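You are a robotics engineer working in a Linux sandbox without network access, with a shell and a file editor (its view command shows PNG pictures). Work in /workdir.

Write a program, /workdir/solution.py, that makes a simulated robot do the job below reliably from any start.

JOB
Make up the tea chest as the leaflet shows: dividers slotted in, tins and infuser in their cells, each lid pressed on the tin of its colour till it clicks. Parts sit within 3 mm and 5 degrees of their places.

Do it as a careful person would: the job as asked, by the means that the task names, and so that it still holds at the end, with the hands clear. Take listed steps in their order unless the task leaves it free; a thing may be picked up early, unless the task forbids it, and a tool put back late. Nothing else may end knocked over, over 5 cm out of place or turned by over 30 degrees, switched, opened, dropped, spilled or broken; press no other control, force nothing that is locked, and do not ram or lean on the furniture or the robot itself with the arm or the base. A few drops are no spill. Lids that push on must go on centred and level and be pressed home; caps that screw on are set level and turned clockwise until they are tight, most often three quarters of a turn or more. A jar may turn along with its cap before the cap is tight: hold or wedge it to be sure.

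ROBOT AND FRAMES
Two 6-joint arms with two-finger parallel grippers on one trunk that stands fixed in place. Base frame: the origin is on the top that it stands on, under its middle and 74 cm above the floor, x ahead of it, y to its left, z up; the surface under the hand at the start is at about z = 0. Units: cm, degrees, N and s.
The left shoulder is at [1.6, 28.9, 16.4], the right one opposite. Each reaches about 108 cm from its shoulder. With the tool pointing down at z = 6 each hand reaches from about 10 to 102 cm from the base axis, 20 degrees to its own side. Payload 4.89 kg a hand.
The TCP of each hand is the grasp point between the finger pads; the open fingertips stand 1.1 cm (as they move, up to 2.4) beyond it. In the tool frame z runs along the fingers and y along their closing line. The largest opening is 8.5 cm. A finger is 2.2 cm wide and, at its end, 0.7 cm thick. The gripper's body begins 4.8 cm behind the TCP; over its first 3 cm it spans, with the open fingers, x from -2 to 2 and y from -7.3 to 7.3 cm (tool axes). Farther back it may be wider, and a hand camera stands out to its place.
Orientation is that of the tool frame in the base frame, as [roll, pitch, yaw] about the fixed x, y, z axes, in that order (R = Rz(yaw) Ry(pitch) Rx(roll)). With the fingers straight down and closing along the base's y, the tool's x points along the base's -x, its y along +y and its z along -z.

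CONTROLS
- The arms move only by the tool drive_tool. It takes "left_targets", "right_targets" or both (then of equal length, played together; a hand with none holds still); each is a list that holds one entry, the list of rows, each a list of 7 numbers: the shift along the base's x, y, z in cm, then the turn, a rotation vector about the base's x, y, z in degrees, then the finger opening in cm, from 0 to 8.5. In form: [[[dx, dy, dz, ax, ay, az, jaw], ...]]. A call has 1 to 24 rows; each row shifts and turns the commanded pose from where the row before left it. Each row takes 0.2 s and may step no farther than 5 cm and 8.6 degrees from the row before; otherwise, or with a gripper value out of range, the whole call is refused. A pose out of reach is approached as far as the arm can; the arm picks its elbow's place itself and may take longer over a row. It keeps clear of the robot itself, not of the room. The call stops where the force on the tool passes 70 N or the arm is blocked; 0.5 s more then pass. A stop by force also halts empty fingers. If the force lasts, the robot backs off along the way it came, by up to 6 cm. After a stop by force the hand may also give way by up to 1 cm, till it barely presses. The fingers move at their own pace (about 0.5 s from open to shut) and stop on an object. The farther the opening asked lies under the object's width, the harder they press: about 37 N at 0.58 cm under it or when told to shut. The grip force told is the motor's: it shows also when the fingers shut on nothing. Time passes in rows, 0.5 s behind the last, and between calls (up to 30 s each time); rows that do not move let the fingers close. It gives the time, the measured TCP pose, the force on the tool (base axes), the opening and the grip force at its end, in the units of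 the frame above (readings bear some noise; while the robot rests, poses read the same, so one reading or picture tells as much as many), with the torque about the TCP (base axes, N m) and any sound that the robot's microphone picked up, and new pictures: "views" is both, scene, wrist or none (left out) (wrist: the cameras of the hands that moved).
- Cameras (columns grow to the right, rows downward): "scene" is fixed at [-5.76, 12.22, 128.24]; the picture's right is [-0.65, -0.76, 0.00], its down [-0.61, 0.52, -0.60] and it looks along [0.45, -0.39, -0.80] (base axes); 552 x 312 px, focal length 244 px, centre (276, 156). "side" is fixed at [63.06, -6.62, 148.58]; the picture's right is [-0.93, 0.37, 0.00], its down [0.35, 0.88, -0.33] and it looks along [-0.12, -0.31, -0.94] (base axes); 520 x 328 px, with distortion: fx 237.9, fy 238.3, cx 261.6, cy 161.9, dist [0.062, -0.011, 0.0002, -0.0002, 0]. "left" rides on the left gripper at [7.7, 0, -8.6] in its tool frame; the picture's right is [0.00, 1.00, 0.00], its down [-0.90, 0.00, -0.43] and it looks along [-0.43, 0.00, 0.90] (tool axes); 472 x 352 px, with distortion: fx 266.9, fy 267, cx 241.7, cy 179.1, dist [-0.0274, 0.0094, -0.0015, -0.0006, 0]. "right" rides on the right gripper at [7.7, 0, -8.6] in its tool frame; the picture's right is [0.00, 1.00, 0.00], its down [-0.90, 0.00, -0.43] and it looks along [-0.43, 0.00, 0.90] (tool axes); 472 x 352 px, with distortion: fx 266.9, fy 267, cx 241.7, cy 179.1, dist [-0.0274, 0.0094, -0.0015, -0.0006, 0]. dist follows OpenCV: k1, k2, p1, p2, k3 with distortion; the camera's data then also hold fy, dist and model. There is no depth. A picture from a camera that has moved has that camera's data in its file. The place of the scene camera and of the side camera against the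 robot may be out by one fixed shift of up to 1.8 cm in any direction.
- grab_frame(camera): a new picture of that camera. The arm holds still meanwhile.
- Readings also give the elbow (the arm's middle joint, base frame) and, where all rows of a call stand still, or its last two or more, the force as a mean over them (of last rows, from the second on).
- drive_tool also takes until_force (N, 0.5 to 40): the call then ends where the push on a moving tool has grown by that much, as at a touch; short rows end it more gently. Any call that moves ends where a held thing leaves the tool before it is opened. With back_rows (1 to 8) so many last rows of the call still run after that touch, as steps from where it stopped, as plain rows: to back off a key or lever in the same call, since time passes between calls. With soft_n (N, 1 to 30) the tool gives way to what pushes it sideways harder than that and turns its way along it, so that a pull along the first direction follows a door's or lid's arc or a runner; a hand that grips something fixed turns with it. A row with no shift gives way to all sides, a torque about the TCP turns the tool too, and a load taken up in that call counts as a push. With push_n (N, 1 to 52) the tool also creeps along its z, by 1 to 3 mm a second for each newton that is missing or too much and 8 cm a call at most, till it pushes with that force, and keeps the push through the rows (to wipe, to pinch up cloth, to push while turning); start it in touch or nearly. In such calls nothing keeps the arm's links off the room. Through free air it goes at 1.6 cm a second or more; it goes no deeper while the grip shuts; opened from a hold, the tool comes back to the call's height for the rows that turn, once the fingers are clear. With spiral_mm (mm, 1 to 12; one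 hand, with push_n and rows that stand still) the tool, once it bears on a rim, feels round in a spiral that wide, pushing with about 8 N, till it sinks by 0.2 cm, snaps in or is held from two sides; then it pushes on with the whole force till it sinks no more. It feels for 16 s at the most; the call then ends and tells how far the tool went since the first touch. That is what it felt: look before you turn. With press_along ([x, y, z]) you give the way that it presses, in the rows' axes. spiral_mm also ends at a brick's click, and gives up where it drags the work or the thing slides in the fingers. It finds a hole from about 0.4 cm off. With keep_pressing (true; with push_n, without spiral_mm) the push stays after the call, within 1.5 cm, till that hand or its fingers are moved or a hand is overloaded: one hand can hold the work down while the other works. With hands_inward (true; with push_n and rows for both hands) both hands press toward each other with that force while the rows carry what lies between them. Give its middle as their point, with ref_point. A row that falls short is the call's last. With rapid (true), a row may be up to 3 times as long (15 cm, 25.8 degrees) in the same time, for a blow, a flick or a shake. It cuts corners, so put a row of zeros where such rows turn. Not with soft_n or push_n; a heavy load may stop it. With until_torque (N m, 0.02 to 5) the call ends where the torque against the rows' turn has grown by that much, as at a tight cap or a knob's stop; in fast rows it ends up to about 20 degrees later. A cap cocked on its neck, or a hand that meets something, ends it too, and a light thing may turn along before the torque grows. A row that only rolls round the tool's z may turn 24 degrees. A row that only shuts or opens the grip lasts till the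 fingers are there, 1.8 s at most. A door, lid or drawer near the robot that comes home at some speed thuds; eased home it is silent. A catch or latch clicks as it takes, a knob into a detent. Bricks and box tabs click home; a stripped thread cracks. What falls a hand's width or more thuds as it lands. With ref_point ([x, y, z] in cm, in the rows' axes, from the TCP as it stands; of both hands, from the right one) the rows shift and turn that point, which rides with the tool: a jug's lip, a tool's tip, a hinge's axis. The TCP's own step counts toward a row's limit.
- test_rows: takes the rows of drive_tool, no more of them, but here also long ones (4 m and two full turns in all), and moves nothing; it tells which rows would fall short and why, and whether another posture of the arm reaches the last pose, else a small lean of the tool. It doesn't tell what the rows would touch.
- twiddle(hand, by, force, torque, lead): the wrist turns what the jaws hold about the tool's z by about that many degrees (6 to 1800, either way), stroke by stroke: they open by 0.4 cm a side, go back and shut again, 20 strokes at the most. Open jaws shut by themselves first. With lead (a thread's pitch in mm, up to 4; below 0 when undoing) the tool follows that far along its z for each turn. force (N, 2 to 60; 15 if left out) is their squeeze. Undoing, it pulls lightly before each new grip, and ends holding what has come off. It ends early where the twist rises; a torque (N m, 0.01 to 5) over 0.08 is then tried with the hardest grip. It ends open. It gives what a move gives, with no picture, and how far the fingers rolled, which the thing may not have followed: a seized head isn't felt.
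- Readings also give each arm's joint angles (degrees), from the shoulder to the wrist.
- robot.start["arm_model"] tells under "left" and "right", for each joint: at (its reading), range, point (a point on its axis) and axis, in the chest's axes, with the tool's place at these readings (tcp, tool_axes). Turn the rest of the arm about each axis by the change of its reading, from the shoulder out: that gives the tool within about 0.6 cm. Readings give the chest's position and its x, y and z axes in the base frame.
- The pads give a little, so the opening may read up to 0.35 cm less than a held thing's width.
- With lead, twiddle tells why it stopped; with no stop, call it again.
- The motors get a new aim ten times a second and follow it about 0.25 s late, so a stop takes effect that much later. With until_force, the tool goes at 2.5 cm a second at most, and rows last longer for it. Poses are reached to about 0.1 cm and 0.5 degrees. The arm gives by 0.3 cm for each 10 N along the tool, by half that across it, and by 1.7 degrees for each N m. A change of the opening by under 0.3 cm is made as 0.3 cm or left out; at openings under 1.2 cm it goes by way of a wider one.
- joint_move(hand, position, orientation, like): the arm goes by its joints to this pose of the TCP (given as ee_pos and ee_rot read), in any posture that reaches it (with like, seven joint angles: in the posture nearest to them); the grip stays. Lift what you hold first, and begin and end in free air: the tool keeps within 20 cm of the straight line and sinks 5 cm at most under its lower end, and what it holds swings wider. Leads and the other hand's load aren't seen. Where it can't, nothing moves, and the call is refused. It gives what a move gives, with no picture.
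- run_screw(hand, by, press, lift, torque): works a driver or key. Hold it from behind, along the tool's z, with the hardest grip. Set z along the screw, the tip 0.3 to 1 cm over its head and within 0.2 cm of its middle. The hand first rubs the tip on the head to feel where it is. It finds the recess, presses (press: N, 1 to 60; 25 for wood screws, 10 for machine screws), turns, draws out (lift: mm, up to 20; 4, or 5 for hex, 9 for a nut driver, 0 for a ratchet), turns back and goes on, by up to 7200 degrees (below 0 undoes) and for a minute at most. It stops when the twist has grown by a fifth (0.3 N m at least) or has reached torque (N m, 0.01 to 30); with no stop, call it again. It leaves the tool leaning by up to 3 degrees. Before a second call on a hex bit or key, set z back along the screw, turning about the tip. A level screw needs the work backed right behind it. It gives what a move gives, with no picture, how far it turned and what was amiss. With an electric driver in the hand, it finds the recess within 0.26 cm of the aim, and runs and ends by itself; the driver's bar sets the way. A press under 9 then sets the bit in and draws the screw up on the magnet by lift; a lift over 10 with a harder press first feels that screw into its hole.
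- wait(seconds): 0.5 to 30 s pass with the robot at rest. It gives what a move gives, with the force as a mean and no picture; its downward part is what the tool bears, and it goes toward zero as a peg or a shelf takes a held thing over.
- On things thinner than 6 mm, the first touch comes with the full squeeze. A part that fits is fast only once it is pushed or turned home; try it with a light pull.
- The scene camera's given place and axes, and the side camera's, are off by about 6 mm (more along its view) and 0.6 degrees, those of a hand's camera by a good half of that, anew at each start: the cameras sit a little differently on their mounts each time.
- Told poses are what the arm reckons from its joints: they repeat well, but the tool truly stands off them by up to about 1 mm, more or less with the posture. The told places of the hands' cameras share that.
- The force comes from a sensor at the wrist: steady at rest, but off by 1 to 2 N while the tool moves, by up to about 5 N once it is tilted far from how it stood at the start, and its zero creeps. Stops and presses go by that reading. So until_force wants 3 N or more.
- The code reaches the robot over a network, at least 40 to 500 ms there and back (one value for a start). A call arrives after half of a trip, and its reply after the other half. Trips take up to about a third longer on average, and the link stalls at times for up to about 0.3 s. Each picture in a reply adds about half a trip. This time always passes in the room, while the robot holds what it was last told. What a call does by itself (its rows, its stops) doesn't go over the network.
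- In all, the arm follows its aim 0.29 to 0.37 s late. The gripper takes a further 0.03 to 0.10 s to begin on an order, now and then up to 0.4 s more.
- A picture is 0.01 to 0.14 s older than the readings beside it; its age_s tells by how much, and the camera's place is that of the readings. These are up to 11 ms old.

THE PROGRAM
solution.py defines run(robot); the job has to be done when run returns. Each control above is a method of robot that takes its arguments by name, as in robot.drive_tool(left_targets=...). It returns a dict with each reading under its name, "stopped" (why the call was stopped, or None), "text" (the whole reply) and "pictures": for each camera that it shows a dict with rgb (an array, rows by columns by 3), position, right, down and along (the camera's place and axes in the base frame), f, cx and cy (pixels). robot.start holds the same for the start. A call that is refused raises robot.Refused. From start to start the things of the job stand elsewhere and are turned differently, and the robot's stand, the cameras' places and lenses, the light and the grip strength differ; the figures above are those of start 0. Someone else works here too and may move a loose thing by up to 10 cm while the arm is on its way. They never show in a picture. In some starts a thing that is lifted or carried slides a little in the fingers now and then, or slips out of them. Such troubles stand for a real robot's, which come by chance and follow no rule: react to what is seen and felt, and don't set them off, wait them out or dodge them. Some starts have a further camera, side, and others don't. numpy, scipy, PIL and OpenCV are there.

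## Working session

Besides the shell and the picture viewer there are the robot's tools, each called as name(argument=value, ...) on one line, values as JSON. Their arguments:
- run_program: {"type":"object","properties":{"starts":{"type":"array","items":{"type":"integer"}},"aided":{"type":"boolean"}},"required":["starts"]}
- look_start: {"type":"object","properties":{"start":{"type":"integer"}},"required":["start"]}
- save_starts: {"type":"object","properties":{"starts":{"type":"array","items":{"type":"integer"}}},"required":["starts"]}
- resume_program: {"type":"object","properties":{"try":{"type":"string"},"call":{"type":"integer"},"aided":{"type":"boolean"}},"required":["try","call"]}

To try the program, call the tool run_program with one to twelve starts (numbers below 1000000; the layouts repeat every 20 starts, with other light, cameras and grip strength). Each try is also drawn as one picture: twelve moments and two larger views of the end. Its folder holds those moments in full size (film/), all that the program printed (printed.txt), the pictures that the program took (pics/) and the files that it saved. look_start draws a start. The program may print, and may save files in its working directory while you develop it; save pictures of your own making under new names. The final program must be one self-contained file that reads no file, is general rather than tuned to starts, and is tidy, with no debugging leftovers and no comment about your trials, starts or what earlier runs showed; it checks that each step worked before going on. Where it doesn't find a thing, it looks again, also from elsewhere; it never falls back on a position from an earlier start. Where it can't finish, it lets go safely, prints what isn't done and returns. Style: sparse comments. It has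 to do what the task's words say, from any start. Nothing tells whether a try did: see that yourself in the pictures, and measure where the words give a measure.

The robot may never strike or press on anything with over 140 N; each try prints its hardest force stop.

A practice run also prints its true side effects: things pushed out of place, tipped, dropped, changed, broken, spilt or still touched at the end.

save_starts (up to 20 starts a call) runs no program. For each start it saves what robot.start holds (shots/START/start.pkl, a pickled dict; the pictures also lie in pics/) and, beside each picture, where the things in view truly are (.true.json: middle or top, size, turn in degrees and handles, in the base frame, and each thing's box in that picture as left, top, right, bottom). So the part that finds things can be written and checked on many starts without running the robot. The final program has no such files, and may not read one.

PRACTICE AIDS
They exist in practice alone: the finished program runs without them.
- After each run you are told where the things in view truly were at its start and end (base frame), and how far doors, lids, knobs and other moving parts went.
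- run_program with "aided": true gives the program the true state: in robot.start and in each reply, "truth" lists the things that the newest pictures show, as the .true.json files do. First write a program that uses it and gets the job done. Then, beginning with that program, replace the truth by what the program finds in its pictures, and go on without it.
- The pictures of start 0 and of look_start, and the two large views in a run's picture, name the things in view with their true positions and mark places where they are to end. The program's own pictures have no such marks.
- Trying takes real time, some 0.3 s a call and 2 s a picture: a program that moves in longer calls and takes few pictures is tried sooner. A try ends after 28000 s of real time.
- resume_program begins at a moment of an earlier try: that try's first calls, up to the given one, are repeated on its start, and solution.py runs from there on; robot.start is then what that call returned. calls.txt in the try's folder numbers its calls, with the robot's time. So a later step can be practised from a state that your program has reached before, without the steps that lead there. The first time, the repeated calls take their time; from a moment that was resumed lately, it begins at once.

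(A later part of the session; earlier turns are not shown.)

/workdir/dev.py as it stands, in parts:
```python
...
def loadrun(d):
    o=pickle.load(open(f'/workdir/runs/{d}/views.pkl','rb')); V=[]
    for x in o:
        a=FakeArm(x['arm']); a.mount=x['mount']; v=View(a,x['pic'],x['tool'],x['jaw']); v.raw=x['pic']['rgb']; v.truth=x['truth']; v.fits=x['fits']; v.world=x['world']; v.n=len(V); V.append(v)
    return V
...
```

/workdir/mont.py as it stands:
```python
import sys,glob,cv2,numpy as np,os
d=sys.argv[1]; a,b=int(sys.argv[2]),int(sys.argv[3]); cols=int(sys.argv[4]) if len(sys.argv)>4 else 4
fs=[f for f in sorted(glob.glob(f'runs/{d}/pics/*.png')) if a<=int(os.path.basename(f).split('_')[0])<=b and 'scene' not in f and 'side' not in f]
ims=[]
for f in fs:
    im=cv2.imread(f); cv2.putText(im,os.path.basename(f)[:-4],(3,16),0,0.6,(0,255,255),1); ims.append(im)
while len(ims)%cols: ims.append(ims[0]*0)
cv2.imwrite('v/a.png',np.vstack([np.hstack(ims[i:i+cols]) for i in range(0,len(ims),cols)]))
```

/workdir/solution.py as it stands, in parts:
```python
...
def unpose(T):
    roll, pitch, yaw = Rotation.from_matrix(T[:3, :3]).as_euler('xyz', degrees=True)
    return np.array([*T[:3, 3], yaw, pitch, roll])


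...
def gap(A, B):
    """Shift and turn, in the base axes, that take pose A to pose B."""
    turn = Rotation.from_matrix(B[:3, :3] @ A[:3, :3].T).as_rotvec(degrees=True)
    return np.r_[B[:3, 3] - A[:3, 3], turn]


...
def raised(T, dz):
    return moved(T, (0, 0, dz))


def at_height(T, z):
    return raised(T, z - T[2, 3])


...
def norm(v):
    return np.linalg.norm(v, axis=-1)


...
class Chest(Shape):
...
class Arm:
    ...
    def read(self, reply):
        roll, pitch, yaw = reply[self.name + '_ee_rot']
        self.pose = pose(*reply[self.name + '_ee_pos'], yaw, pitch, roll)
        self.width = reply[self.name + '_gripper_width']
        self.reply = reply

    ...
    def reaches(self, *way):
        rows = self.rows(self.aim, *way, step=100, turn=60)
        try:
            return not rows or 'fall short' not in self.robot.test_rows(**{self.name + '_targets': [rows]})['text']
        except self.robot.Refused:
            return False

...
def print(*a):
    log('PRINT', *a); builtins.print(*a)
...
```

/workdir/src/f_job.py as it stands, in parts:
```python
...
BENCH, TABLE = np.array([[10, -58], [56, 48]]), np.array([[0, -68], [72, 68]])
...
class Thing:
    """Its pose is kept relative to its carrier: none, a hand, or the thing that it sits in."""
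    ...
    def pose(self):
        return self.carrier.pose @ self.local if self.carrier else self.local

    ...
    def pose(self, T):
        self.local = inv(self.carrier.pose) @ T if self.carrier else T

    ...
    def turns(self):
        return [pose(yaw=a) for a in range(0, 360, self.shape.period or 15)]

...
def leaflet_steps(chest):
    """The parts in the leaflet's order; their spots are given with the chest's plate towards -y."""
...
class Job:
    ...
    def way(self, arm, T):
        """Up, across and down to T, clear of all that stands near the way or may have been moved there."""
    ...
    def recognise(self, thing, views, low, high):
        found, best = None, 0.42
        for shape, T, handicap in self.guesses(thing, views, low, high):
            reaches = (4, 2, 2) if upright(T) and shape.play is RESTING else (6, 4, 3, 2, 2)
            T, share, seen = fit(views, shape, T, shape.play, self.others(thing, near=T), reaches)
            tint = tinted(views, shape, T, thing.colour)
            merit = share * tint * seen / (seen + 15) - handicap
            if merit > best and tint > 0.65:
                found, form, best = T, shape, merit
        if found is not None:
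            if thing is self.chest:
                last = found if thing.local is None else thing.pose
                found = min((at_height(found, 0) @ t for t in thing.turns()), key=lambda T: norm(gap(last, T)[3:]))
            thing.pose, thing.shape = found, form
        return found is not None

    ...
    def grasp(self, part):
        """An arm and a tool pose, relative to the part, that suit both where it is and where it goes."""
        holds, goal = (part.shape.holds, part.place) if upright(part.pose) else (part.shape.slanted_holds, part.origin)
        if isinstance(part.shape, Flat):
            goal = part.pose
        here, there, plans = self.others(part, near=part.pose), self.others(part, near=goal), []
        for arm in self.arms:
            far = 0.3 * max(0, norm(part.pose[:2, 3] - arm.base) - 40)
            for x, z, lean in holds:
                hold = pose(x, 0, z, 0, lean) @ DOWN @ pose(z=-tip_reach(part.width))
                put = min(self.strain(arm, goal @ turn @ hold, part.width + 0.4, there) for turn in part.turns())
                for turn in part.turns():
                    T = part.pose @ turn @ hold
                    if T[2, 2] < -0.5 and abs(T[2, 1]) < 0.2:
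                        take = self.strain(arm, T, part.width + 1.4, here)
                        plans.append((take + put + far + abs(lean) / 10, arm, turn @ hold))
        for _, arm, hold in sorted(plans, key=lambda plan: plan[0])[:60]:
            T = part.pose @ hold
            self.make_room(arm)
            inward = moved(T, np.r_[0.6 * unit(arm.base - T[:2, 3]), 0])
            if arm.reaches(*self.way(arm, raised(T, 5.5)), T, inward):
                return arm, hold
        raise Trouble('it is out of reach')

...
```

```bash
cd /workdir; python - <<'EOF'
def sub(f,a,b):
    s=open(f).read(); assert s.count(a)==1,(f,a,s.count(a)); open(f,'w').write(s.replace(a,b))
F='src/f_job.py'
sub(F,"if arm.reaches(*self.way(arm, raised(T, 5.5)), T, inward):","if arm.reaches(*self.way(arm, raised(inward, 5.5)), inward, T):")
EOF
python t12.py 031_start17 031_start24 039_start54 2>&1 | grep -v Warn
cat > t36.py <<'EOF'
from dev import *
def job():
    j=Job.__new__(Job); j.chest=Thing('chest',Chest()); j.parts=leaflet_steps(j.chest); j.things=[j.chest]+j.parts; return j
for d in ('039_start54','039_start55','031_start24','034_start50'):
    V=loadrun(d); k=next(v.n for v in V if all(p is not None for n,p,c in v.world)); C=V[k].world[0][1]
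    for vs in (V[:3],V[3:6]):
        j=job(); print(d,j.recognise(j.chest,vs,*BENCH),unpose(j.chest.pose),unpose(C))
    j.chest.pose=C; print(j.recognise(j.chest,V[k-10:k-8],C[:2,3]-14,C[:2,3]+14),unpose(j.chest.pose))
EOF
python t36.py 2>&1 | grep -v Warn; ./build.sh final; awk 'length>120' solution.py; python - <<'EOF'
import ast,re
src=open('/workdir/solution.py').read(); t=ast.parse(src)
names=set()
for n in ast.walk(t):
    if isinstance(n,(ast.FunctionDef,ast.ClassDef)): names.add(n.name)
    if isinstance(n,ast.Name) and isinstance(n.ctx,ast.Store): names.add(n.id)
    if isinstance(n,ast.Attribute) and isinstance(n.ctx,ast.Store): names.add(n.attr)
    if isinstance(n,ast.arg): names.add(n.arg)
print([n for n in names if len(re.findall(r'\b'+n+r'\b',src))<2])
EOF
cat chk.py; head -c 600 e032.txt
```

```text
031_start17 0.00 0.00 0.00 0.00 0.00 0.00 0.00 0.00 0.00 0.00 0.00 0.00 0.00 0.00
031_start24 0.00 0.00 0.00 0.00 0.00 0.00 0.00 0.00 0.00 0.00 0.00 0.00 0.00 0.00
039_start54 0.03 0.04 0.04 0.04 0.06 0.04 0.05 0.06 0.05 0.05 0.07 0.04 0.05 0.06
039_start54 True [33.648 -8.106  0.     7.623  0.     0.   ] [  33.612   -8.38    -0.052 -172.397    0.       0.   ]
039_start54 True [33.466 -8.465  0.     7.774  0.     0.   ] [  33.612   -8.38    -0.052 -172.397    0.       0.   ]
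True [  33.71    -8.511    0.    -172.447    0.       0.   ]
039_start55 True [ 27.169  -0.485   0.    162.031   0.      0.   ] [ 27.025  -0.5    -0.055 -18.308   0.      0.   ]
039_start55 True [ 26.848  -0.724   0.    161.771   0.      0.   ] [ 27.025  -0.5    -0.055 -18.308   0.      0.   ]
True [ 27.121  -0.519   0.    -17.898   0.      0.   ]
031_start24 True [31.138 -0.164  0.    94.22   0.     0.   ] [ 31.56    0.158  -0.01  -85.649   0.      0.   ]
031_start24 True [31.504 -0.216  0.    94.437  0.     0.   ] [ 31.56    0.158  -0.01  -85.649   0.      0.   ]
True [ 32.224  -0.786   0.    -85.778   0.      0.   ]
034_start50 True [29.05  -5.457  0.    19.222  0.     0.   ] [29.668 -5.485 -0.066 19.306  0.     0.   ]
034_start50 True [29.691 -5.743  0.    19.721  0.     0.   ] [29.668 -5.485 -0.066 19.306  0.     0.   ]
True [30.365 -5.423  0.    19.129  0.     0.   ]
1216 solution.py
['run']
import sys, numpy as np
# rows: start; chest x y yaw; long; short; short; red; blue; green; yellow; purple (x y yaw); infuser x y
cells=[(-6.1,3.05),(0,3.05),(6.1,3.05),(-6.1,-3.05),(6.1,-3.05),(0,-3.05)]
w=lambda a,p:(a+p/2)%p-p/2
for l in open(sys.argv[1]):
    s,*g=l.split(';'); g=[list(map(float,x.split())) for x in g]
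    cx,cy,cyaw=g[0]; a=np.radians(cyaw); R=np.array([[np.cos(a),np.sin(a)],[-np.sin(a),np.cos(a)]])
    loc=[R@(np.array(p[:2])-(cx,cy)) for p in g[1:]]
    goals=[(0,0),(np.sign(loc[1][0])*3.05,0),(-np.sign(loc[1][0])*3.05,0)]+cells
    e=[np.linalg.norm(p-q) for p,q in zip(loc,goals)]
    y=[w(g[1][2]-cyaw,180),w(g[2][2]-cyaw-90,180),w(g[3][2]-cyaw-90,180)]+[w(p[2]-cyaw,90) for p in g[4:9]]
    print(s,'worst %.1f mm'%(10*max(e)),'%.0f deg'%max(map(abs,y)),(10*np.array(e)).round(1))
40;36.3 -8.1 0;36.3 -8.1 0;33.3 -8.1 90;39.4 -8.1 90;30.3 -5.0 -180;36.3 -5.1 -89;42.4 -5.0 -90;30.3 -11.1 179;42.5 -11.0 179;36.3 -11.1
41;32.5 -13.4 17;32.5 -13.4 17;29.6 -14.3 107;35.5 -12.5 107;25.8 -12.3 -163;31.6 -10.5 -72;37.4 -8.7 -73;27.6 -18.2 -165;39.3 -14.4 -163;33.4 -16.4
42;33.4 0.5 94;33.4 0.5 94;33.6 -2.5 4;33.2 3.6 4;30.7 -5.8 -176;30.3 0.3 -178;30.0 6.4 -86;36.8 -5.4 -86;36.0 6.8 4;36.4 0.7
43;35.0 0.1 127;35.1 0.1 -53;36.9 -2.3 -143;33.2 2.6 -143;36.3 -6.5 -142;32.6 -1.7 -144;29.0 3.2 -142;41.2 -3.0 -53;33.8 6.9 38;37.5 2.0
44;31.6 0.2 -86;31.6 0.2 -86;31.4 3.3 -176;31.8 -2.
```

```bash
cd /workdir; python - <<'EOF'
def sub(f,a,b):
    s=open(f).read(); assert s.count(a)==1,(f,a,s.count(a)); open(f,'w').write(s.replace(a,b))
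sub('src/f_job.py',"""                last = found if thing.local is None else thing.pose
                found = min((at_height(found, 0) @ t for t in thing.turns()), key=lambda T: norm(gap(last, T)[3:]))
""","""                last = pose() if thing.local is None else thing.pose
                found = at_height(found, last[2, 3])
                found = min((found @ turn for turn in thing.turns()), key=lambda T: norm(gap(last, T)[3:]))
""")
EOF
python t36.py 2>&1 | grep -v Warn | head -3; ./build.sh final; cp solution.py /tmp/final_v22.py; cp -r src /tmp/src_v22
```

```text
039_start54 True [33.648 -8.106  0.     7.623  0.     0.   ] [  33.612   -8.38    -0.052 -172.397    0.       0.   ]
039_start54 True [33.466 -8.465  0.     7.774  0.     0.   ] [  33.612   -8.38    -0.052 -172.397    0.       0.   ]
True [  33.71    -8.511   -0.052 -172.447    0.       0.   ]
1217 solution.py
```

run_program(starts=[60,61,62,63,64,65,66,67,68,69])

```text
start 60: the program ran to its end; ended at 1016 s after 417 calls; force stops 0; side effects: none; picture: runs/041_start60/film.png
truly, at the start (base frame, cm): wooden tea chest middle [36.3, -8.1, 2.4], turned 0.0 degrees; long divider middle [43.6, -39.7, 2.8], turned -106.0 degrees; short divider middle [33.1, -36.6, 2.8], turned -106.0 degrees; short divider middle [38.3, -38.1, 2.8], turned -106.0 degrees; red tea tin middle [23.9, 10.6, 5.8], turned -85.0 degrees; blue tea tin middle [32.0, 21.3, 5.8], turned -85.0 degrees; green tea tin middle [41.8, 12.1, 5.8], turned -85.0 degrees; yellow tea tin middle [32.8, 11.3, 5.8], turned -85.0 degrees; purple tea tin middle [23.0, 20.6, 5.8], turned -85.0 degrees; tea infuser middle [41.0, 22.1, 5.5], turned -85.0 degrees; red tin lid middle [26.0, -42.3, 2.8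], turned -106.0 degrees; blue tin lid middle [23.4, -29.7, 2.8], turned -106.0 degrees; green tin lid middle [30.2, -27.9, 2.8], turned -106.0 degrees; yellow tin lid middle [21.3, -37.0, 2.8], turned -106.0 degrees; purple tin lid middle [28.1, -35.1, 2.8], turned -106.0 degrees; tea chest leaflet middle [64.6, -1.5, 13.3], turned -92.0 degrees
truly, at the end (base frame, cm): wooden tea chest middle [36.3, -8.1, 2.4], turned 0.0 degrees; long divider middle [36.3, -8.1, 2.8], turned 0.0 degrees; short divider middle [33.3, -8.1, 2.8], turned 90.0 degrees; short divider middle [39.4, -8.1, 2.8], turned 90.0 degrees; red tea tin middle [30.3, -5.0, 4.6], turned -179.0 degrees; blue tea tin middle [36.4, -5.1, 4.6], turned -89.0 degrees; green tea tin middle [42.5, -5.0, 4.6], turned -90.0 degrees; yellow tea tin middle [30.2, -11.2, 4.6], turned 179.0 degrees; purple tea tin middle [42.5, -11.1, 4.6], turned -179.0 degrees; tea infuser middle [36.3, -11.2, 4.3], turned -116.0 degrees; red tin lid middle [30.3, -5.0, 8.2], turned -46.0 degrees; blue tin lid middle [36.4, -5.1, 8.2], turned -91.0 degrees; green tin lid middle [42.5, -5.0, 8.2], turned -76.0 degrees; yellow tin lid middle [30.2, -11.2, 8.2], turned -77.0 degrees; purple tin lid middle [42.5, -11.1, 8.2], turned -60.0 degrees; divider board middle [33.1, -36.6, 1.0], turned -106.0 degrees
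The tea chest is made up.

start 61: the program ran to its end; ended at 1040 s after 496 calls; force stops 0; side effects: none; picture: runs/041_start61/film.png
truly, at the start (base frame, cm): wooden tea chest middle [32.5, -13.4, 2.4], turned 17.0 degrees; long divider middle [42.7, -38.6, 2.8], turned -85.0 degrees; short divider middle [31.7, -39.5, 2.8], turned -85.0 degrees; short divider middle [37.2, -39.0, 2.8], turned -85.0 degrees; red tea tin middle [23.2, 11.0, 5.8], turned -109.0 degrees; blue tea tin middle [34.9, 17.5, 5.8], turned -109.0 degrees; green tea tin middle [40.2, 5.2, 5.8], turned -109.0 degrees; yellow tea tin middle [31.7, 8.1, 5.8], turned -109.0 degrees; purple tea tin middle [26.4, 20.4, 5.8], turned -109.0 degrees; tea infuser middle [43.4, 14.7, 5.5], turned -109.0 degrees; red tin lid middle [27.1, -47.4, 2.8], turned -85.0 degrees; blue tin lid middle [20.2, -36.6, 2.8], turned -85.0 degrees; green tin lid middle [25.9, -32.4, 2.8], turned -85.0 degrees; yellow tin lid middle [20.8, -44.2, 2.8], turned -85.0 degrees; purple tin lid middle [26.5, -39.9, 2.8], turned -85.0 degrees; divider board middle [31.7, -39.5, 1.0], turned -85.0 degrees
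truly, at the end (base frame, cm): wooden tea chest middle [32.5, -13.4, 2.4], turned 17.0 degrees; long divider middle [32.5, -13.4, 2.8], turned 17.0 degrees; short divider middle [35.4, -12.5, 2.8], turned 107.0 degrees; short divider middle [29.6, -14.4, 2.8], turned 107.0 degrees; red tea tin middle [25.8, -12.3, 4.6], turned -163.0 degrees; blue tea tin middle [31.7, -10.5, 4.6], turned -73.0 degrees; green tea tin middle [37.5, -8.7, 4.6], turned -73.0 degrees; yellow tea tin middle [27.6, -18.2, 4.6], turned -163.0 degrees; purple tea tin middle [39.3, -14.5, 4.6], turned -163.0 degrees; tea infuser middle [33.4, -16.3, 4.3], turned -122.0 degrees; red tin lid middle [25.8, -12.3, 8.2], turned -9.0 degrees; blue tin lid middle [31.7, -10.5, 8.2], turned -68.0 degrees; green tin lid middle [37.5, -8.7, 8.2], turned -38.0 degrees; yellow tin lid middle [27.6, -18.2, 8.2], turned -68.0 degrees; purple tin lid middle [39.3, -14.5, 8.2], turned -83.0 degrees; divider board middle [31.7, -39.5, 1.0], turned -85.0 degrees
yellow tin: it slid in the fingers
purple tin: the fingers met something
The tea chest is made up.

start 62: the program ran to its end; ended at 922 s after 410 calls; force stops 0; side effects: none; picture: runs/041_start62/film.png
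truly, at the start (base frame, cm): wooden tea chest middle [33.4, 0.5, 2.4], turned 94.0 degrees; long divider middle [43.6, -24.0, 2.8], turned -82.0 degrees; short divider middle [32.7, -25.5, 2.8], turned -82.0 degrees; short divider middle [38.1, -24.8, 2.8], turned -82.0 degrees; red tea tin middle [24.5, 18.9, 5.8], turned -85.0 degrees; blue tea tin middle [32.6, 29.6, 5.8], turned -85.0 degrees; green tea tin middle [42.4, 20.5, 5.8], turned -85.0 degrees; yellow tea tin middle [33.5, 19.7, 5.8], turned -85.0 degrees; purple tea tin middle [23.6, 28.8, 5.8], turned -85.0 degrees; tea infuser middle [41.6, 30.4, 5.5], turned -85.0 degrees; red tin lid middle [28.6, -33.7, 2.8], turned -82.0 degrees; blue tin lid middle [21.0, -23.3, 2.8], turned -82.0 degrees; green tin lid middle [26.5, -18.8, 2.8], turned -82.0 degrees; yellow tin lid middle [22.1, -30.9, 2.8], turned -82.0 degrees; purple tin lid middle [27.5, -26.3, 2.8], turned -82.0 degrees; tea chest leaflet middle [64.6, -8.1, 13.3], turned -92.0 degrees
truly, at the end (base frame, cm): wooden tea chest middle [33.4, 0.5, 2.4], turned 94.0 degrees; long divider middle [33.4, 0.5, 2.8], turned 93.0 degrees; short divider middle [33.6, -2.5, 2.8], turned 4.0 degrees; short divider middle [33.2, 3.5, 2.8], turned 4.0 degrees; red tea tin middle [30.7, -5.7, 4.6], turned -177.0 degrees; blue tea tin middle [30.3, 0.4, 4.6], turned -176.0 degrees; green tea tin middle [29.9, 6.5, 4.6], turned -176.0 degrees; yellow tea tin middle [36.7, -5.5, 4.6], turned -85.0 degrees; purple tea tin middle [36.0, 6.8, 4.6], turned 4.0 degrees; tea infuser middle [36.4, 0.7, 4.3], turned -126.0 degrees; red tin lid middle [30.7, -5.7, 8.2], turned -33.0 degrees; blue tin lid middle [30.3, 0.4, 8.2], turned -49.0 degrees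; green tin lid middle [29.9, 6.5, 8.2], turned -63.0 degrees; yellow tin lid middle [36.7, -5.5, 8.2], turned -77.0 degrees; purple tin lid middle [36.0, 6.8, 8.2], turned -32.0 degrees; divider board middle [32.7, -25.5, 1.0], turned -82.0 degrees
The tea chest is made up.

start 63: the program ran to its end; ended at 867 s after 404 calls; force stops 0; side effects: none; picture: runs/041_start63/film.png
truly, at the start (base frame, cm): wooden tea chest middle [35.0, 0.1, 2.4], turned 127.0 degrees; long divider middle [46.7, -26.9, 2.8], turned -88.0 degrees; short divider middle [35.7, -27.2, 2.8], turned -88.0 degrees; short divider middle [41.2, -27.1, 2.8], turned -88.0 degrees; red tea tin middle [25.0, 23.8, 5.8], turned -86.0 degrees; blue tea tin middle [33.3, 34.4, 5.8], turned -86.0 degrees; green tea tin middle [43.0, 25.0, 5.8], turned -86.0 degrees; yellow tea tin middle [34.0, 24.4, 5.8], turned -86.0 degrees; purple tea tin middle [24.3, 33.8, 5.8], turned -86.0 degrees; tea infuser middle [42.3, 35.0, 5.5], turned -86.0 degrees; red tin lid middle [30.8, -34.9, 2.8], turned -88.0 degrees; blue tin lid middle [24.4, -23.8, 2.8], turned -88.0 degrees; green tin lid middle [30.3, -19.9, 2.8], turned -88.0 degrees; yellow tin lid middle [24.6, -31.4, 2.8], turned -88.0 degrees; purple tin lid middle [30.5, -27.4, 2.8], turned -88.0 degrees; tea chest leaflet middle [63.4, -6.3, 13.3], turned -89.0 degrees
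truly, at the end (base frame, cm): wooden tea chest middle [35.0, 0.1, 2.4], turned 127.0 degrees; long divider middle [35.0, 0.1, 2.8], turned -53.0 degrees; short divider middle [36.9, -2.3, 2.8], turned -143.0 degrees; short divider middle [33.2, 2.6, 2.8], turned -143.0 degrees; red tea tin middle [36.4, -6.6, 4.6], turned -143.0 degrees; blue tea tin middle [32.5, -1.7, 4.6], turned -140.0 degrees; green tea tin middle [29.0, 3.1, 4.6], turned -143.0 degrees; yellow tea tin middle [41.2, -2.9, 4.6], turned -54.0 degrees; purple tea tin middle [33.8, 6.8, 4.6], turned 36.0 degrees; tea infuser middle [37.4, 1.9, 4.3], turned -20.0 degrees; red tin lid middle [36.4, -6.6, 8.2], turned -36.0 degrees; blue tin lid middle [32.5, -1.7, 8.2], turned -63.0 degrees; green tin lid middle [29.0, 3.1, 8.2], turned -65.0 degrees; yellow tin lid middle [41.2, -2.9, 8.2], turned -52.0 degrees; purple tin lid middle [33.8, 6.8, 8.2], turned -37.0 degrees; tea tin board middle [33.7, 29.4, 1.0], turned -86.0 degrees
The tea chest is made up.

start 64: the program ran to its end; ended at 953 s after 477 calls; force stops 0; side effects: none; picture: runs/041_start64/film.png
truly, at the start (base frame, cm): wooden tea chest middle [31.6, 0.2, 2.4], turned -86.0 degrees; long divider middle [43.3, -24.6, 2.8], turned -93.0 degrees; short divider middle [32.3, -24.1, 2.8], turned -93.0 degrees; short divider middle [37.8, -24.3, 2.8], turned -93.0 degrees; red tea tin middle [24.2, 25.4, 5.8], turned -96.0 degrees; blue tea tin middle [34.2, 34.4, 5.8], turned -96.0 degrees; green tea tin middle [42.1, 23.5, 5.8], turned -96.0 degrees; yellow tea tin middle [33.2, 24.4, 5.8], turned -96.0 degrees; purple tea tin middle [25.3, 35.3, 5.8], turned -96.0 degrees; tea infuser middle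 [43.2, 33.4, 5.5], turned -96.0 degrees; red tin lid middle [26.7, -31.4, 2.8], turned -93.0 degrees; blue tin lid middle [21.2, -19.8, 2.8], turned -93.0 degrees; green tin lid middle [27.4, -16.4, 2.8], turned -93.0 degrees; yellow tin lid middle [20.9, -27.4, 2.8], turned -93.0 degrees; purple tin lid middle [27.1, -23.9, 2.8], turned -93.0 degrees; tea chest leaflet middle [62.6, -12.0, 13.3], turned -103.0 degrees
truly, at the end (base frame, cm): wooden tea chest middle [31.6, 0.2, 2.4], turned -86.0 degrees; long divider middle [31.6, 0.2, 2.8], turned -86.0 degrees; short divider middle [31.3, 3.2, 2.8], turned -176.0 degrees; short divider middle [31.8, -2.9, 2.8], turned -176.0 degrees; red tea tin middle [34.2, 6.4, 4.6], turned -86.0 degrees; blue tea tin middle [34.7, 0.5, 4.6], turned -176.0 degrees; green tea tin middle [35.2, -5.7, 4.6], turned -176.0 degrees; yellow tea tin middle [28.1, 6.0, 4.6], turned -86.0 degrees; purple tea tin middle [29.0, -6.2, 4.6], turned -85.0 degrees; tea infuser middle [28.5, 0.0, 4.3], turned -149.0 degrees; red tin lid middle [34.2, 6.4, 8.2], turned -29.0 degrees; blue tin lid middle [34.7, 0.5, 8.2], turned -88.0 degrees; green tin lid middle [35.2, -5.7, 8.2], turned -88.0 degrees; yellow tin lid middle [28.1, 6.0, 8.2], turned -74.0 degrees; purple tin lid middle [29.0, -6.2, 8.2], turned -72.0 degrees; tea tin board middle [33.7, 29.4, 1.0], turned -96.0 degrees
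yellow lid: it slid in the fingers
yellow lid: stopped in row 17 (right hand): the held thing left the tool; the commanded pose is now the measured one
The tea chest is made up.

start 65: the program ran to its end; ended at 1117 s after 474 calls; force stops 0; side effects: none; picture: runs/041_start65/film.png
truly, at the start (base frame, cm): wooden tea chest middle [32.2, -7.0, 2.4], turned 110.0 degrees; long divider middle [43.0, -37.7, 2.8], turned -100.0 degrees; short divider middle [32.2, -35.8, 2.8], turned -100.0 degrees; short divider middle [37.6, -36.7, 2.8], turned -100.0 degrees; red tea tin middle [25.8, 15.8, 5.8], turned -74.0 degrees; blue tea tin middle [31.7, 27.9, 5.8], turned -74.0 degrees; green tea tin middle [43.1, 20.8, 5.8], turned -74.0 degrees; yellow tea tin middle [34.5, 18.3, 5.8], turned -74.0 degrees; purple tea tin middle [23.0, 25.4, 5.8], turned -74.0 degrees; tea infuser middle [40.3, 30.4, 5.5], turned -74.0 degrees; red tin lid middle [25.8, -42.2, 2.8], turned -100.0 degrees; blue tin lid middle [21.8, -30.1, 2.8], turned -100.0 degrees; green tin lid middle [28.4, -27.5, 2.8], turned -100.0 degrees; yellow tin lid middle [20.5, -37.5, 2.8], turned -100.0 degrees; purple tin lid middle [27.1, -34.8, 2.8], turned -100.0 degrees; tea chest leaflet middle [66.3, -8.8, 13.3], turned -92.0 degrees
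truly, at the end (base frame, cm): wooden tea chest middle [32.2, -7.0, 2.4], turned 110.0 degrees; long divider middle [32.2, -7.0, 2.8], turned 110.0 degrees; short divider middle [33.3, -9.9, 2.8], turned 20.0 degrees; short divider middle [31.2, -4.1, 2.8], turned 20.0 degrees; red tea tin middle [31.4, -13.7, 4.6], turned -70.0 degrees; blue tea tin middle [29.3, -7.9, 4.6], turned -160.0 degrees; green tea tin middle [27.3, -2.2, 4.6], turned -160.0 degrees; yellow tea tin middle [37.2, -11.8, 4.6], turned -70.0 degrees; purple tea tin middle [33.0, -0.3, 4.6], turned -68.0 degrees; tea infuser middle [35.1, -6.0, 4.3], turned -99.0 degrees; red tin lid middle [31.4, -13.7, 8.2], turned -64.0 degrees; blue tin lid middle [29.3, -7.9, 8.2], turned -96.0 degrees; green tin lid middle [27.3, -2.2, 8.2], turned -50.0 degrees; yellow tin lid middle [37.2, -11.8, 8.2], turned -95.0 degrees; purple tin lid middle [33.0, -0.3, 8.2], turned -48.0 degrees; divider board middle [32.2, -35.8, 1.0], turned -100.0 degrees
green tin: it slid in the fingers
purple tin: it slid in the fingers
The tea chest is made up.

start 66: the program ran to its end; ended at 944 s after 385 calls; force stops 0; side effects: none; picture: runs/041_start66/film.png
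truly, at the start (base frame, cm): wooden tea chest middle [32.5, 1.3, 2.4], turned 132.0 degrees; long divider middle [47.0, -28.3, 2.8], turned -91.0 degrees; short divider middle [36.0, -28.1, 2.8], turned -91.0 degrees; short divider middle [41.5, -28.2, 2.8], turned -91.0 degrees; red tea tin middle [26.3, 22.8, 5.8], turned -83.0 degrees; blue tea tin middle [34.0, 33.8, 5.8], turned -83.0 degrees; green tea tin middle [44.2, 25.0, 5.8], turned -83.0 degrees; yellow tea tin middle [35.2, 23.9, 5.8], turned -83.0 degrees; purple tea tin middle [25.1, 32.7, 5.8], turned -83.0 degrees; tea infuser middle [42.9, 35.0, 5.5], turned -83.0 degrees; red tin lid middle [30.7, -35.5, 2.8], turned -91.0 degrees; blue tin lid middle [24.9, -24.1, 2.8], turned -91.0 degrees; green tin lid middle [30.9, -20.5, 2.8], turned -91.0 degrees; yellow tin lid middle [24.7, -31.7, 2.8], turned -91.0 degrees; purple tin lid middle [30.8, -28.0, 2.8], turned -91.0 degrees; tea chest leaflet middle [65.6, -4.1, 13.3], turned -92.0 degrees
truly, at the end (base frame, cm): wooden tea chest middle [32.5, 1.3, 2.4], turned 132.0 degrees; long divider middle [32.5, 1.3, 2.8], turned -48.0 degrees; short divider middle [34.6, -1.0, 2.8], turned -137.0 degrees; short divider middle [30.5, 3.5, 2.8], turned -138.0 degrees; red tea tin middle [34.4, -5.2, 4.6], turned -137.0 degrees; blue tea tin middle [30.3, -0.9, 4.6], turned -139.0 degrees; green tea tin middle [26.1, 3.7, 4.6], turned -138.0 degrees; yellow tea tin middle [38.8, -1.3, 4.6], turned -48.0 degrees; purple tea tin middle [30.6, 7.9, 4.6], turned -46.0 degrees; tea infuser middle [34.7, 3.3, 4.3], turned -101.0 degrees; red tin lid middle [34.4, -5.2, 8.2], turned -34.0 degrees; blue tin lid middle [30.3, -0.9, 8.2], turned -35.0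 degrees; green tin lid middle [26.1, 3.7, 8.2], turned -34.0 degrees; yellow tin lid middle [38.8, -1.3, 8.2], turned -49.0 degrees; purple tin lid middle [30.6, 7.9, 8.2], turned -47.0 degrees; tea tin board middle [34.6, 28.9, 1.0], turned -83.0 degrees
The tea chest is made up.

start 67: the program ran to its end; ended at 1320 s after 564 calls; force stops 0; side effects: none; picture: runs/041_start67/film.png
truly, at the start (base frame, cm): wooden tea chest middle [31.5, 0.7, 2.4], turned 41.0 degrees; long divider middle [44.4, -31.9, 2.8], turned -105.0 degrees; short divider middle [33.8, -29.0, 2.8], turned -105.0 degrees; short divider middle [39.1, -30.5, 2.8], turned -105.0 degrees; red tea tin middle [23.0, 20.2, 5.8], turned -89.0 degrees; blue tea tin middle [31.9, 30.3, 5.8], turned -89.0 degrees; green tea tin middle [41.0, 20.4, 5.8], turned -89.0 degrees; yellow tea tin middle [32.0, 20.3, 5.8], turned -89.0 degrees; purple tea tin middle [22.9, 30.2, 5.8], turned -89.0 degrees; tea infuser middle [40.9, 30.4, 5.5], turned -89.0 degrees; red tin lid middle [26.8, -35.0, 2.8], turned -105.0 degrees; blue tin lid middle [23.9, -22.5, 2.8], turned -105.0 degrees; green tin lid middle [30.7, -20.5, 2.8], turned -105.0 degrees; yellow tin lid middle [22.0, -29.8, 2.8], turned -105.0 degrees; purple tin lid middle [28.7, -27.7, 2.8], turned -105.0 degrees; tea chest leaflet middle [65.5, -0.6, 13.3], turned -102.0 degrees
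truly, at the end (base frame, cm): wooden tea chest middle [31.3, 0.5, 2.4], turned 41.0 degrees; long divider middle [31.3, 0.5, 2.8], turned -139.0 degrees; short divider middle [29.0, -1.5, 2.8], turned -49.0 degrees; short divider middle [33.7, 2.5, 2.8], turned -49.0 degrees; red tea tin middle [24.8, -1.2, 4.6], turned -139.0 degrees; blue tea tin middle [29.3, 2.7, 4.6], turned -48.0 degrees; green tea tin middle [33.9, 6.8, 4.6], turned -49.0 degrees; yellow tea tin middle [28.7, -5.8, 4.6], turned -139.0 degrees; purple tea tin middle [37.9, 2.3, 4.6], turned -49.0 degrees; tea infuser middle [33.4, -1.8, 4.3], turned -93.0 degrees; red tin lid middle [24.8, -1.2, 8.2], turned -49.0 degrees; blue tin lid middle [29.3, 2.7, 8.2], turned -78.0 degrees; green tin lid middle [33.9, 6.8, 8.2], turned -79.0 degrees; yellow tin lid middle [28.7, -5.8, 8.2], turned -124.0 degrees; purple tin lid middle [37.9, 2.3, 8.2], turned -94.0 degrees; divider board middle [33.8, -29.0, 1.0], turned -105.0 degrees
long divider: it did not go in
long divider: it slid in the fingers
long divider: it did not go in
long divider: it did not go in
short divider: it slid in the fingers
red tin: stopped in row 11 (left hand): the held thing left the tool; the commanded pose is now the measured one
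The tea chest is made up.

start 68: the program ran to its end; ended at 865 s after 413 calls; force stops 0; side effects: none; picture: runs/041_start68/film.png
truly, at the start (base frame, cm): wooden tea chest middle [30.4, -11.9, 2.4], turned 148.0 degrees; long divider middle [43.2, -36.2, 2.8], turned -86.0 degrees; short divider middle [32.2, -37.0, 2.8], turned -86.0 degrees; short divider middle [37.7, -36.6, 2.8], turned -86.0 degrees; red tea tin middle [23.1, 16.2, 5.8], turned -107.0 degrees; blue tea tin middle [34.7, 23.1, 5.8], turned -107.0 degrees; green tea tin middle [40.3, 10.8, 5.8], turned -107.0 degrees; yellow tea tin middle [31.7, 13.5, 5.8], turned -107.0 degrees; purple tea tin middle [26.1, 25.8, 5.8], turned -107.0 degrees; tea infuser middle [43.3, 20.4, 5.5], turned -107.0 degrees; red tin lid middle [27.6, -44.9, 2.8], turned -86.0 degrees; blue tin lid middle [20.8, -34.0, 2.8], turned -86.0 degrees; green tin lid middle [26.5, -29.9, 2.8], turned -86.0 degrees; yellow tin lid middle [21.3, -41.6, 2.8], turned -86.0 degrees; purple tin lid middle [27.0, -37.4, 2.8], turned -86.0 degrees; tea chest leaflet middle [63.3, -10.3, 13.3], turned -87.0 degrees
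truly, at the end (base frame, cm): wooden tea chest middle [30.4, -11.9, 2.4], turned 148.0 degrees; long divider middle [30.4, -11.9, 2.8], turned -32.0 degrees; short divider middle [33.0, -13.5, 2.8], turned 58.0 degrees; short divider middle [27.8, -10.3, 2.8], turned 58.0 degrees; red tea tin middle [34.0, -17.8, 4.6], turned -122.0 degrees; blue tea tin middle [28.9, -14.5, 4.6], turned -121.0 degrees; green tea tin middle [23.5, -11.2, 4.6], turned -122.0 degrees; yellow tea tin middle [37.3, -12.7, 4.6], turned 148.0 degrees; purple tea tin middle [26.8, -6.1, 4.6], turned 147.0 degrees; tea infuser middle [32.1, -9.4, 4.3], turned -170.0 degrees; red tin lid middle [34.0, -17.8, 8.2], turned -29.0 degrees; blue tin lid middle [28.9, -14.5, 8.2], turned -86.0 degrees; green tin lid middle [23.5, -11.2, 8.2], turned -58.0 degrees; yellow tin lid middle [37.3, -12.7, 8.2], turned -57.0 degrees; purple tin lid middle [26.8, -6.1, 8.2], turned -28.0 degrees; divider board middle [32.2, -37.0, 1.0], turned -86.0 degrees
The tea chest is made up.

start 69: the program ran to its end; ended at 1041 s after 456 calls; force stops 0; side effects: none; picture: runs/041_start69/film.png
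truly, at the start (base frame, cm): wooden tea chest middle [38.3, 1.0, 2.4], turned 110.0 degrees; long divider middle [43.2, -28.8, 2.8], turned -92.0 degrees; short divider middle [32.2, -28.5, 2.8], turned -92.0 degrees; short divider middle [37.7, -28.6, 2.8], turned -92.0 degrees; red tea tin middle [24.6, 22.3, 5.8], turned -78.0 degrees; blue tea tin middle [31.3, 34.0, 5.8], turned -78.0 degrees; green tea tin middle [42.2, 26.2, 5.8], turned -78.0 degrees; yellow tea tin middle [33.4, 24.2, 5.8], turned -78.0 degrees; purple tea tin middle [22.5, 32.1, 5.8], turned -78.0 degrees; tea infuser middle [40.1, 35.9, 5.5], turned -78.0 degrees; red tin lid middle [26.8, -35.8, 2.8], turned -92.0 degrees; blue tin lid middle [21.2, -24.3, 2.8], turned -92.0 degrees; green tin lid middle [27.3, -20.8, 2.8], turned -92.0 degrees; yellow tin lid middle [20.9, -31.9, 2.8], turned -92.0 degrees; purple tin lid middle [27.0, -28.3, 2.8], turned -92.0 degrees; tea chest leaflet middle [63.5, -10.2, 13.3], turned -80.0 degrees
truly, at the end (base frame, cm): wooden tea chest middle [38.3, 1.0, 2.4], turned 110.0 degrees; long divider middle [38.3, 1.0, 2.8], turned -70.0 degrees; short divider middle [39.4, -1.8, 2.8], turned -159.0 degrees; short divider middle [37.3, 3.9, 2.8], turned -160.0 degrees; red tea tin middle [37.6, -5.8, 4.6], turned -70.0 degrees; blue tea tin middle [35.4, -0.2, 4.6], turned -161.0 degrees; green tea tin middle [33.4, 5.7, 4.6], turned -159.0 degrees; yellow tea tin middle [43.3, -3.8, 4.6], turned -68.0 degrees; purple tea tin middle [39.1, 7.8, 4.6], turned 22.0 degrees; tea infuser middle [41.2, 2.0, 4.3], turned -118.0 degrees; red tin lid middle [37.6, -5.8, 8.2], turned -42.0 degrees; blue tin lid middle [35.4, -0.2, 8.2], turned -58.0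 degrees; green tin lid middle [33.4, 5.7, 8.2], turned -53.0 degrees; yellow tin lid middle [43.3, -3.8, 8.2], turned -85.0 degrees; purple tin lid middle [39.1, 7.8, 8.2], turned -40.0 degrees; tea tin board middle [32.3, 29.1, 1.0], turned -78.0 degrees
blue tin: it slid in the fingers
The tea chest is made up.
```

```bash
cd /workdir; cat > e041.txt <<'EOF'
60;36.3 -8.1 0;36.3 -8.1 0;33.3 -8.1 90;39.4 -8.1 90;30.3 -5.0 -179;36.4 -5.1 -89;42.5 -5.0 -90;30.2 -11.2 179;42.5 -11.1 -179;36.3 -11.2
61;32.5 -13.4 17;32.5 -13.4 17;35.4 -12.5 107;29.6 -14.4 107;25.8 -12.3 -163;31.7 -10.5 -73;37.5 -8.7 -73;27.6 -18.2 -163;39.3 -14.5 -163;33.4 -16.3
62;33.4 0.5 94;33.4 0.5 93;33.6 -2.5 4;33.2 3.5 4;30.7 -5.7 -177;30.3 0.4 -176;29.9 6.5 -176;36.7 -5.5 -85;36.0 6.8 4;36.4 0.7
63;35.0 0.1 127;35.0 0.1 -53;36.9 -2.3 -143;33.2 2.6 -143;36.4 -6.6 -143;32.5 -1.7 -140;29.0 3.1 -143;41.2 -2.9 -54;33.8 6.8 36;37.4 1.9
64;31.6 0.2 -86;31.6 0.2 -86;31.3 3.2 -176;31.8 -2.9 -176;34.2 6.4 -86;34.7 0.5 -176;35.2 -5.7 -176;28.1 6.0 -86;29.0 -6.2 -85;28.5 0.0
65;32.2 -7.0 110;32.2 -7.0 110;33.3 -9.9 20;31.2 -4.1 20;31.4 -13.7 -70;29.3 -7.9 -160;27.3 -2.2 -160;37.2 -11.8 -70;33.0 -0.3 -68;35.1 -6.0
66;32.5 1.3 132;32.5 1.3 -48;34.6 -1.0 -137;30.5 3.5 -138;34.4 -5.2 -137;30.3 -0.9 -139;26.1 3.7 -138;38.8 -1.3 -48;30.6 7.9 -46;34.7 3.3
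67;31.3 0.5 41;31.3 0.5 -139;29.0 -1.5 -49;33.7 2.5 -49;24.8 -1.2 -139;29.3 2.7 -48;33.9 6.8 -49;28.7 -5.8 -139;37.9 2.3 -49;33.4 -1.8
68;30.4 -11.9 148;30.4 -11.9 -32;33.0 -13.5 58;27.8 -10.3 58;34.0 -17.8 -122;28.9 -14.5 -121;23.5 -11.2 -122;37.3 -12.7 148;26.8 -6.1 147;32.1 -9.4
69;38.3 1.0 110;38.3 1.0 -70;39.4 -1.8 -159;37.3 3.9 -160;37.6 -5.8 -70;35.4 -0.2 -161;33.4 5.7 -159;43.3 -3.8 -68;39.1 7.8 22;41.2 2.0
EOF
python chk.py e041.txt; ls runs/041_start67/pics/*.png | wc -l; python mont.py 041_start67 16 35
```

```text
60 worst 1.1 mm 1 deg [0.  0.5 0.5 1.1 1.1 1.1 0.5 1.1 0.5]
61 worst 1.1 mm 0 deg [0.  0.2 1.1 0.4 0.9 0.6 1.1 0.8 0.2]
62 worst 2.1 mm 1 deg [0.  0.4 0.4 1.3 1.3 1.3 2.1 0.2 0.4]
63 worst 1.6 mm 3 deg [0.  0.7 0.7 1.6 0.7 1.1 1.  0.4 0.5]
64 worst 1.3 mm 1 deg [0.  1.  0.6 1.  1.  1.3 0.8 1.  0.6]
65 worst 1.5 mm 2 deg [0.  0.7 0.5 0.8 1.5 1.2 1.2 0.8 0.5]
66 worst 1.7 mm 2 deg [0.  0.7 0.8 1.1 1.7 1.1 1.2 0.9 0.8]
67 worst 1.0 mm 1 deg [0. 0. 1. 1. 1. 0. 0. 1. 1.]
68 worst 1.9 mm 1 deg [0.  0.2 0.2 0.9 1.2 1.2 1.9 0.5 1.2]
69 worst 1.6 mm 2 deg [0.  0.9 0.5 0.8 1.6 0.5 1.2 0.3 0.5]
103
```

View /workdir/v/a.png

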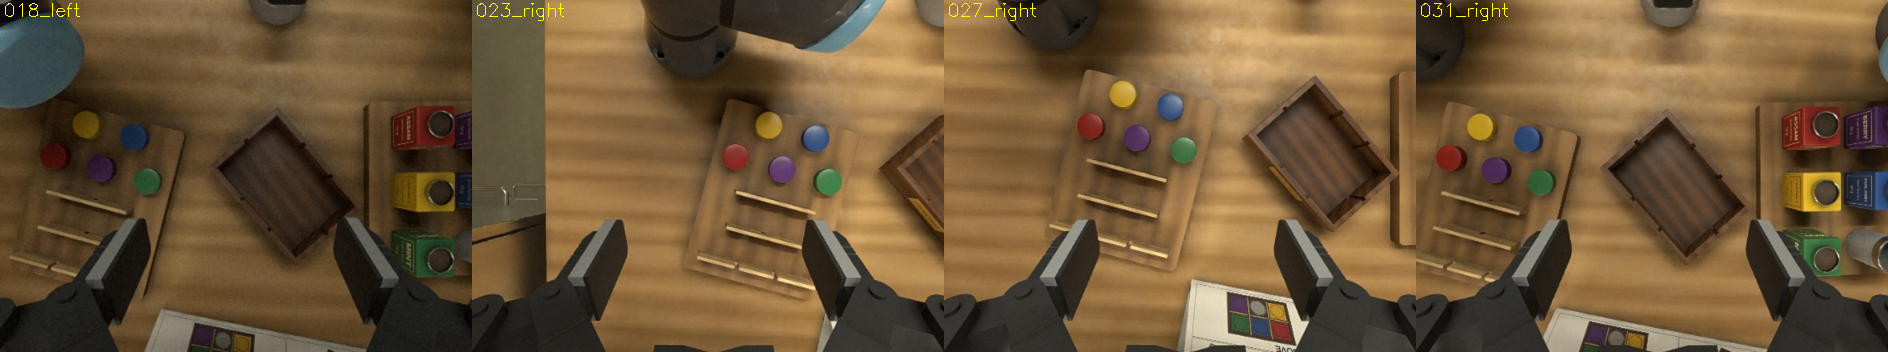

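```bash
cd /workdir && cmp solution.py /tmp/final_v22.py && cmp solution.py runs/041_start60/solution.py && echo same && wc -l solution.py && ls runs | tail -12 && ls runs/041_start67
```

```text
same
1217 solution.py
039_start55
040_start55
041_start60
041_start61
041_start62
041_start63
041_start64
041_start65
041_start66
041_start67
041_start68
041_start69
calls.txt
film
film.png
pics
printed.txt
solution.py
```

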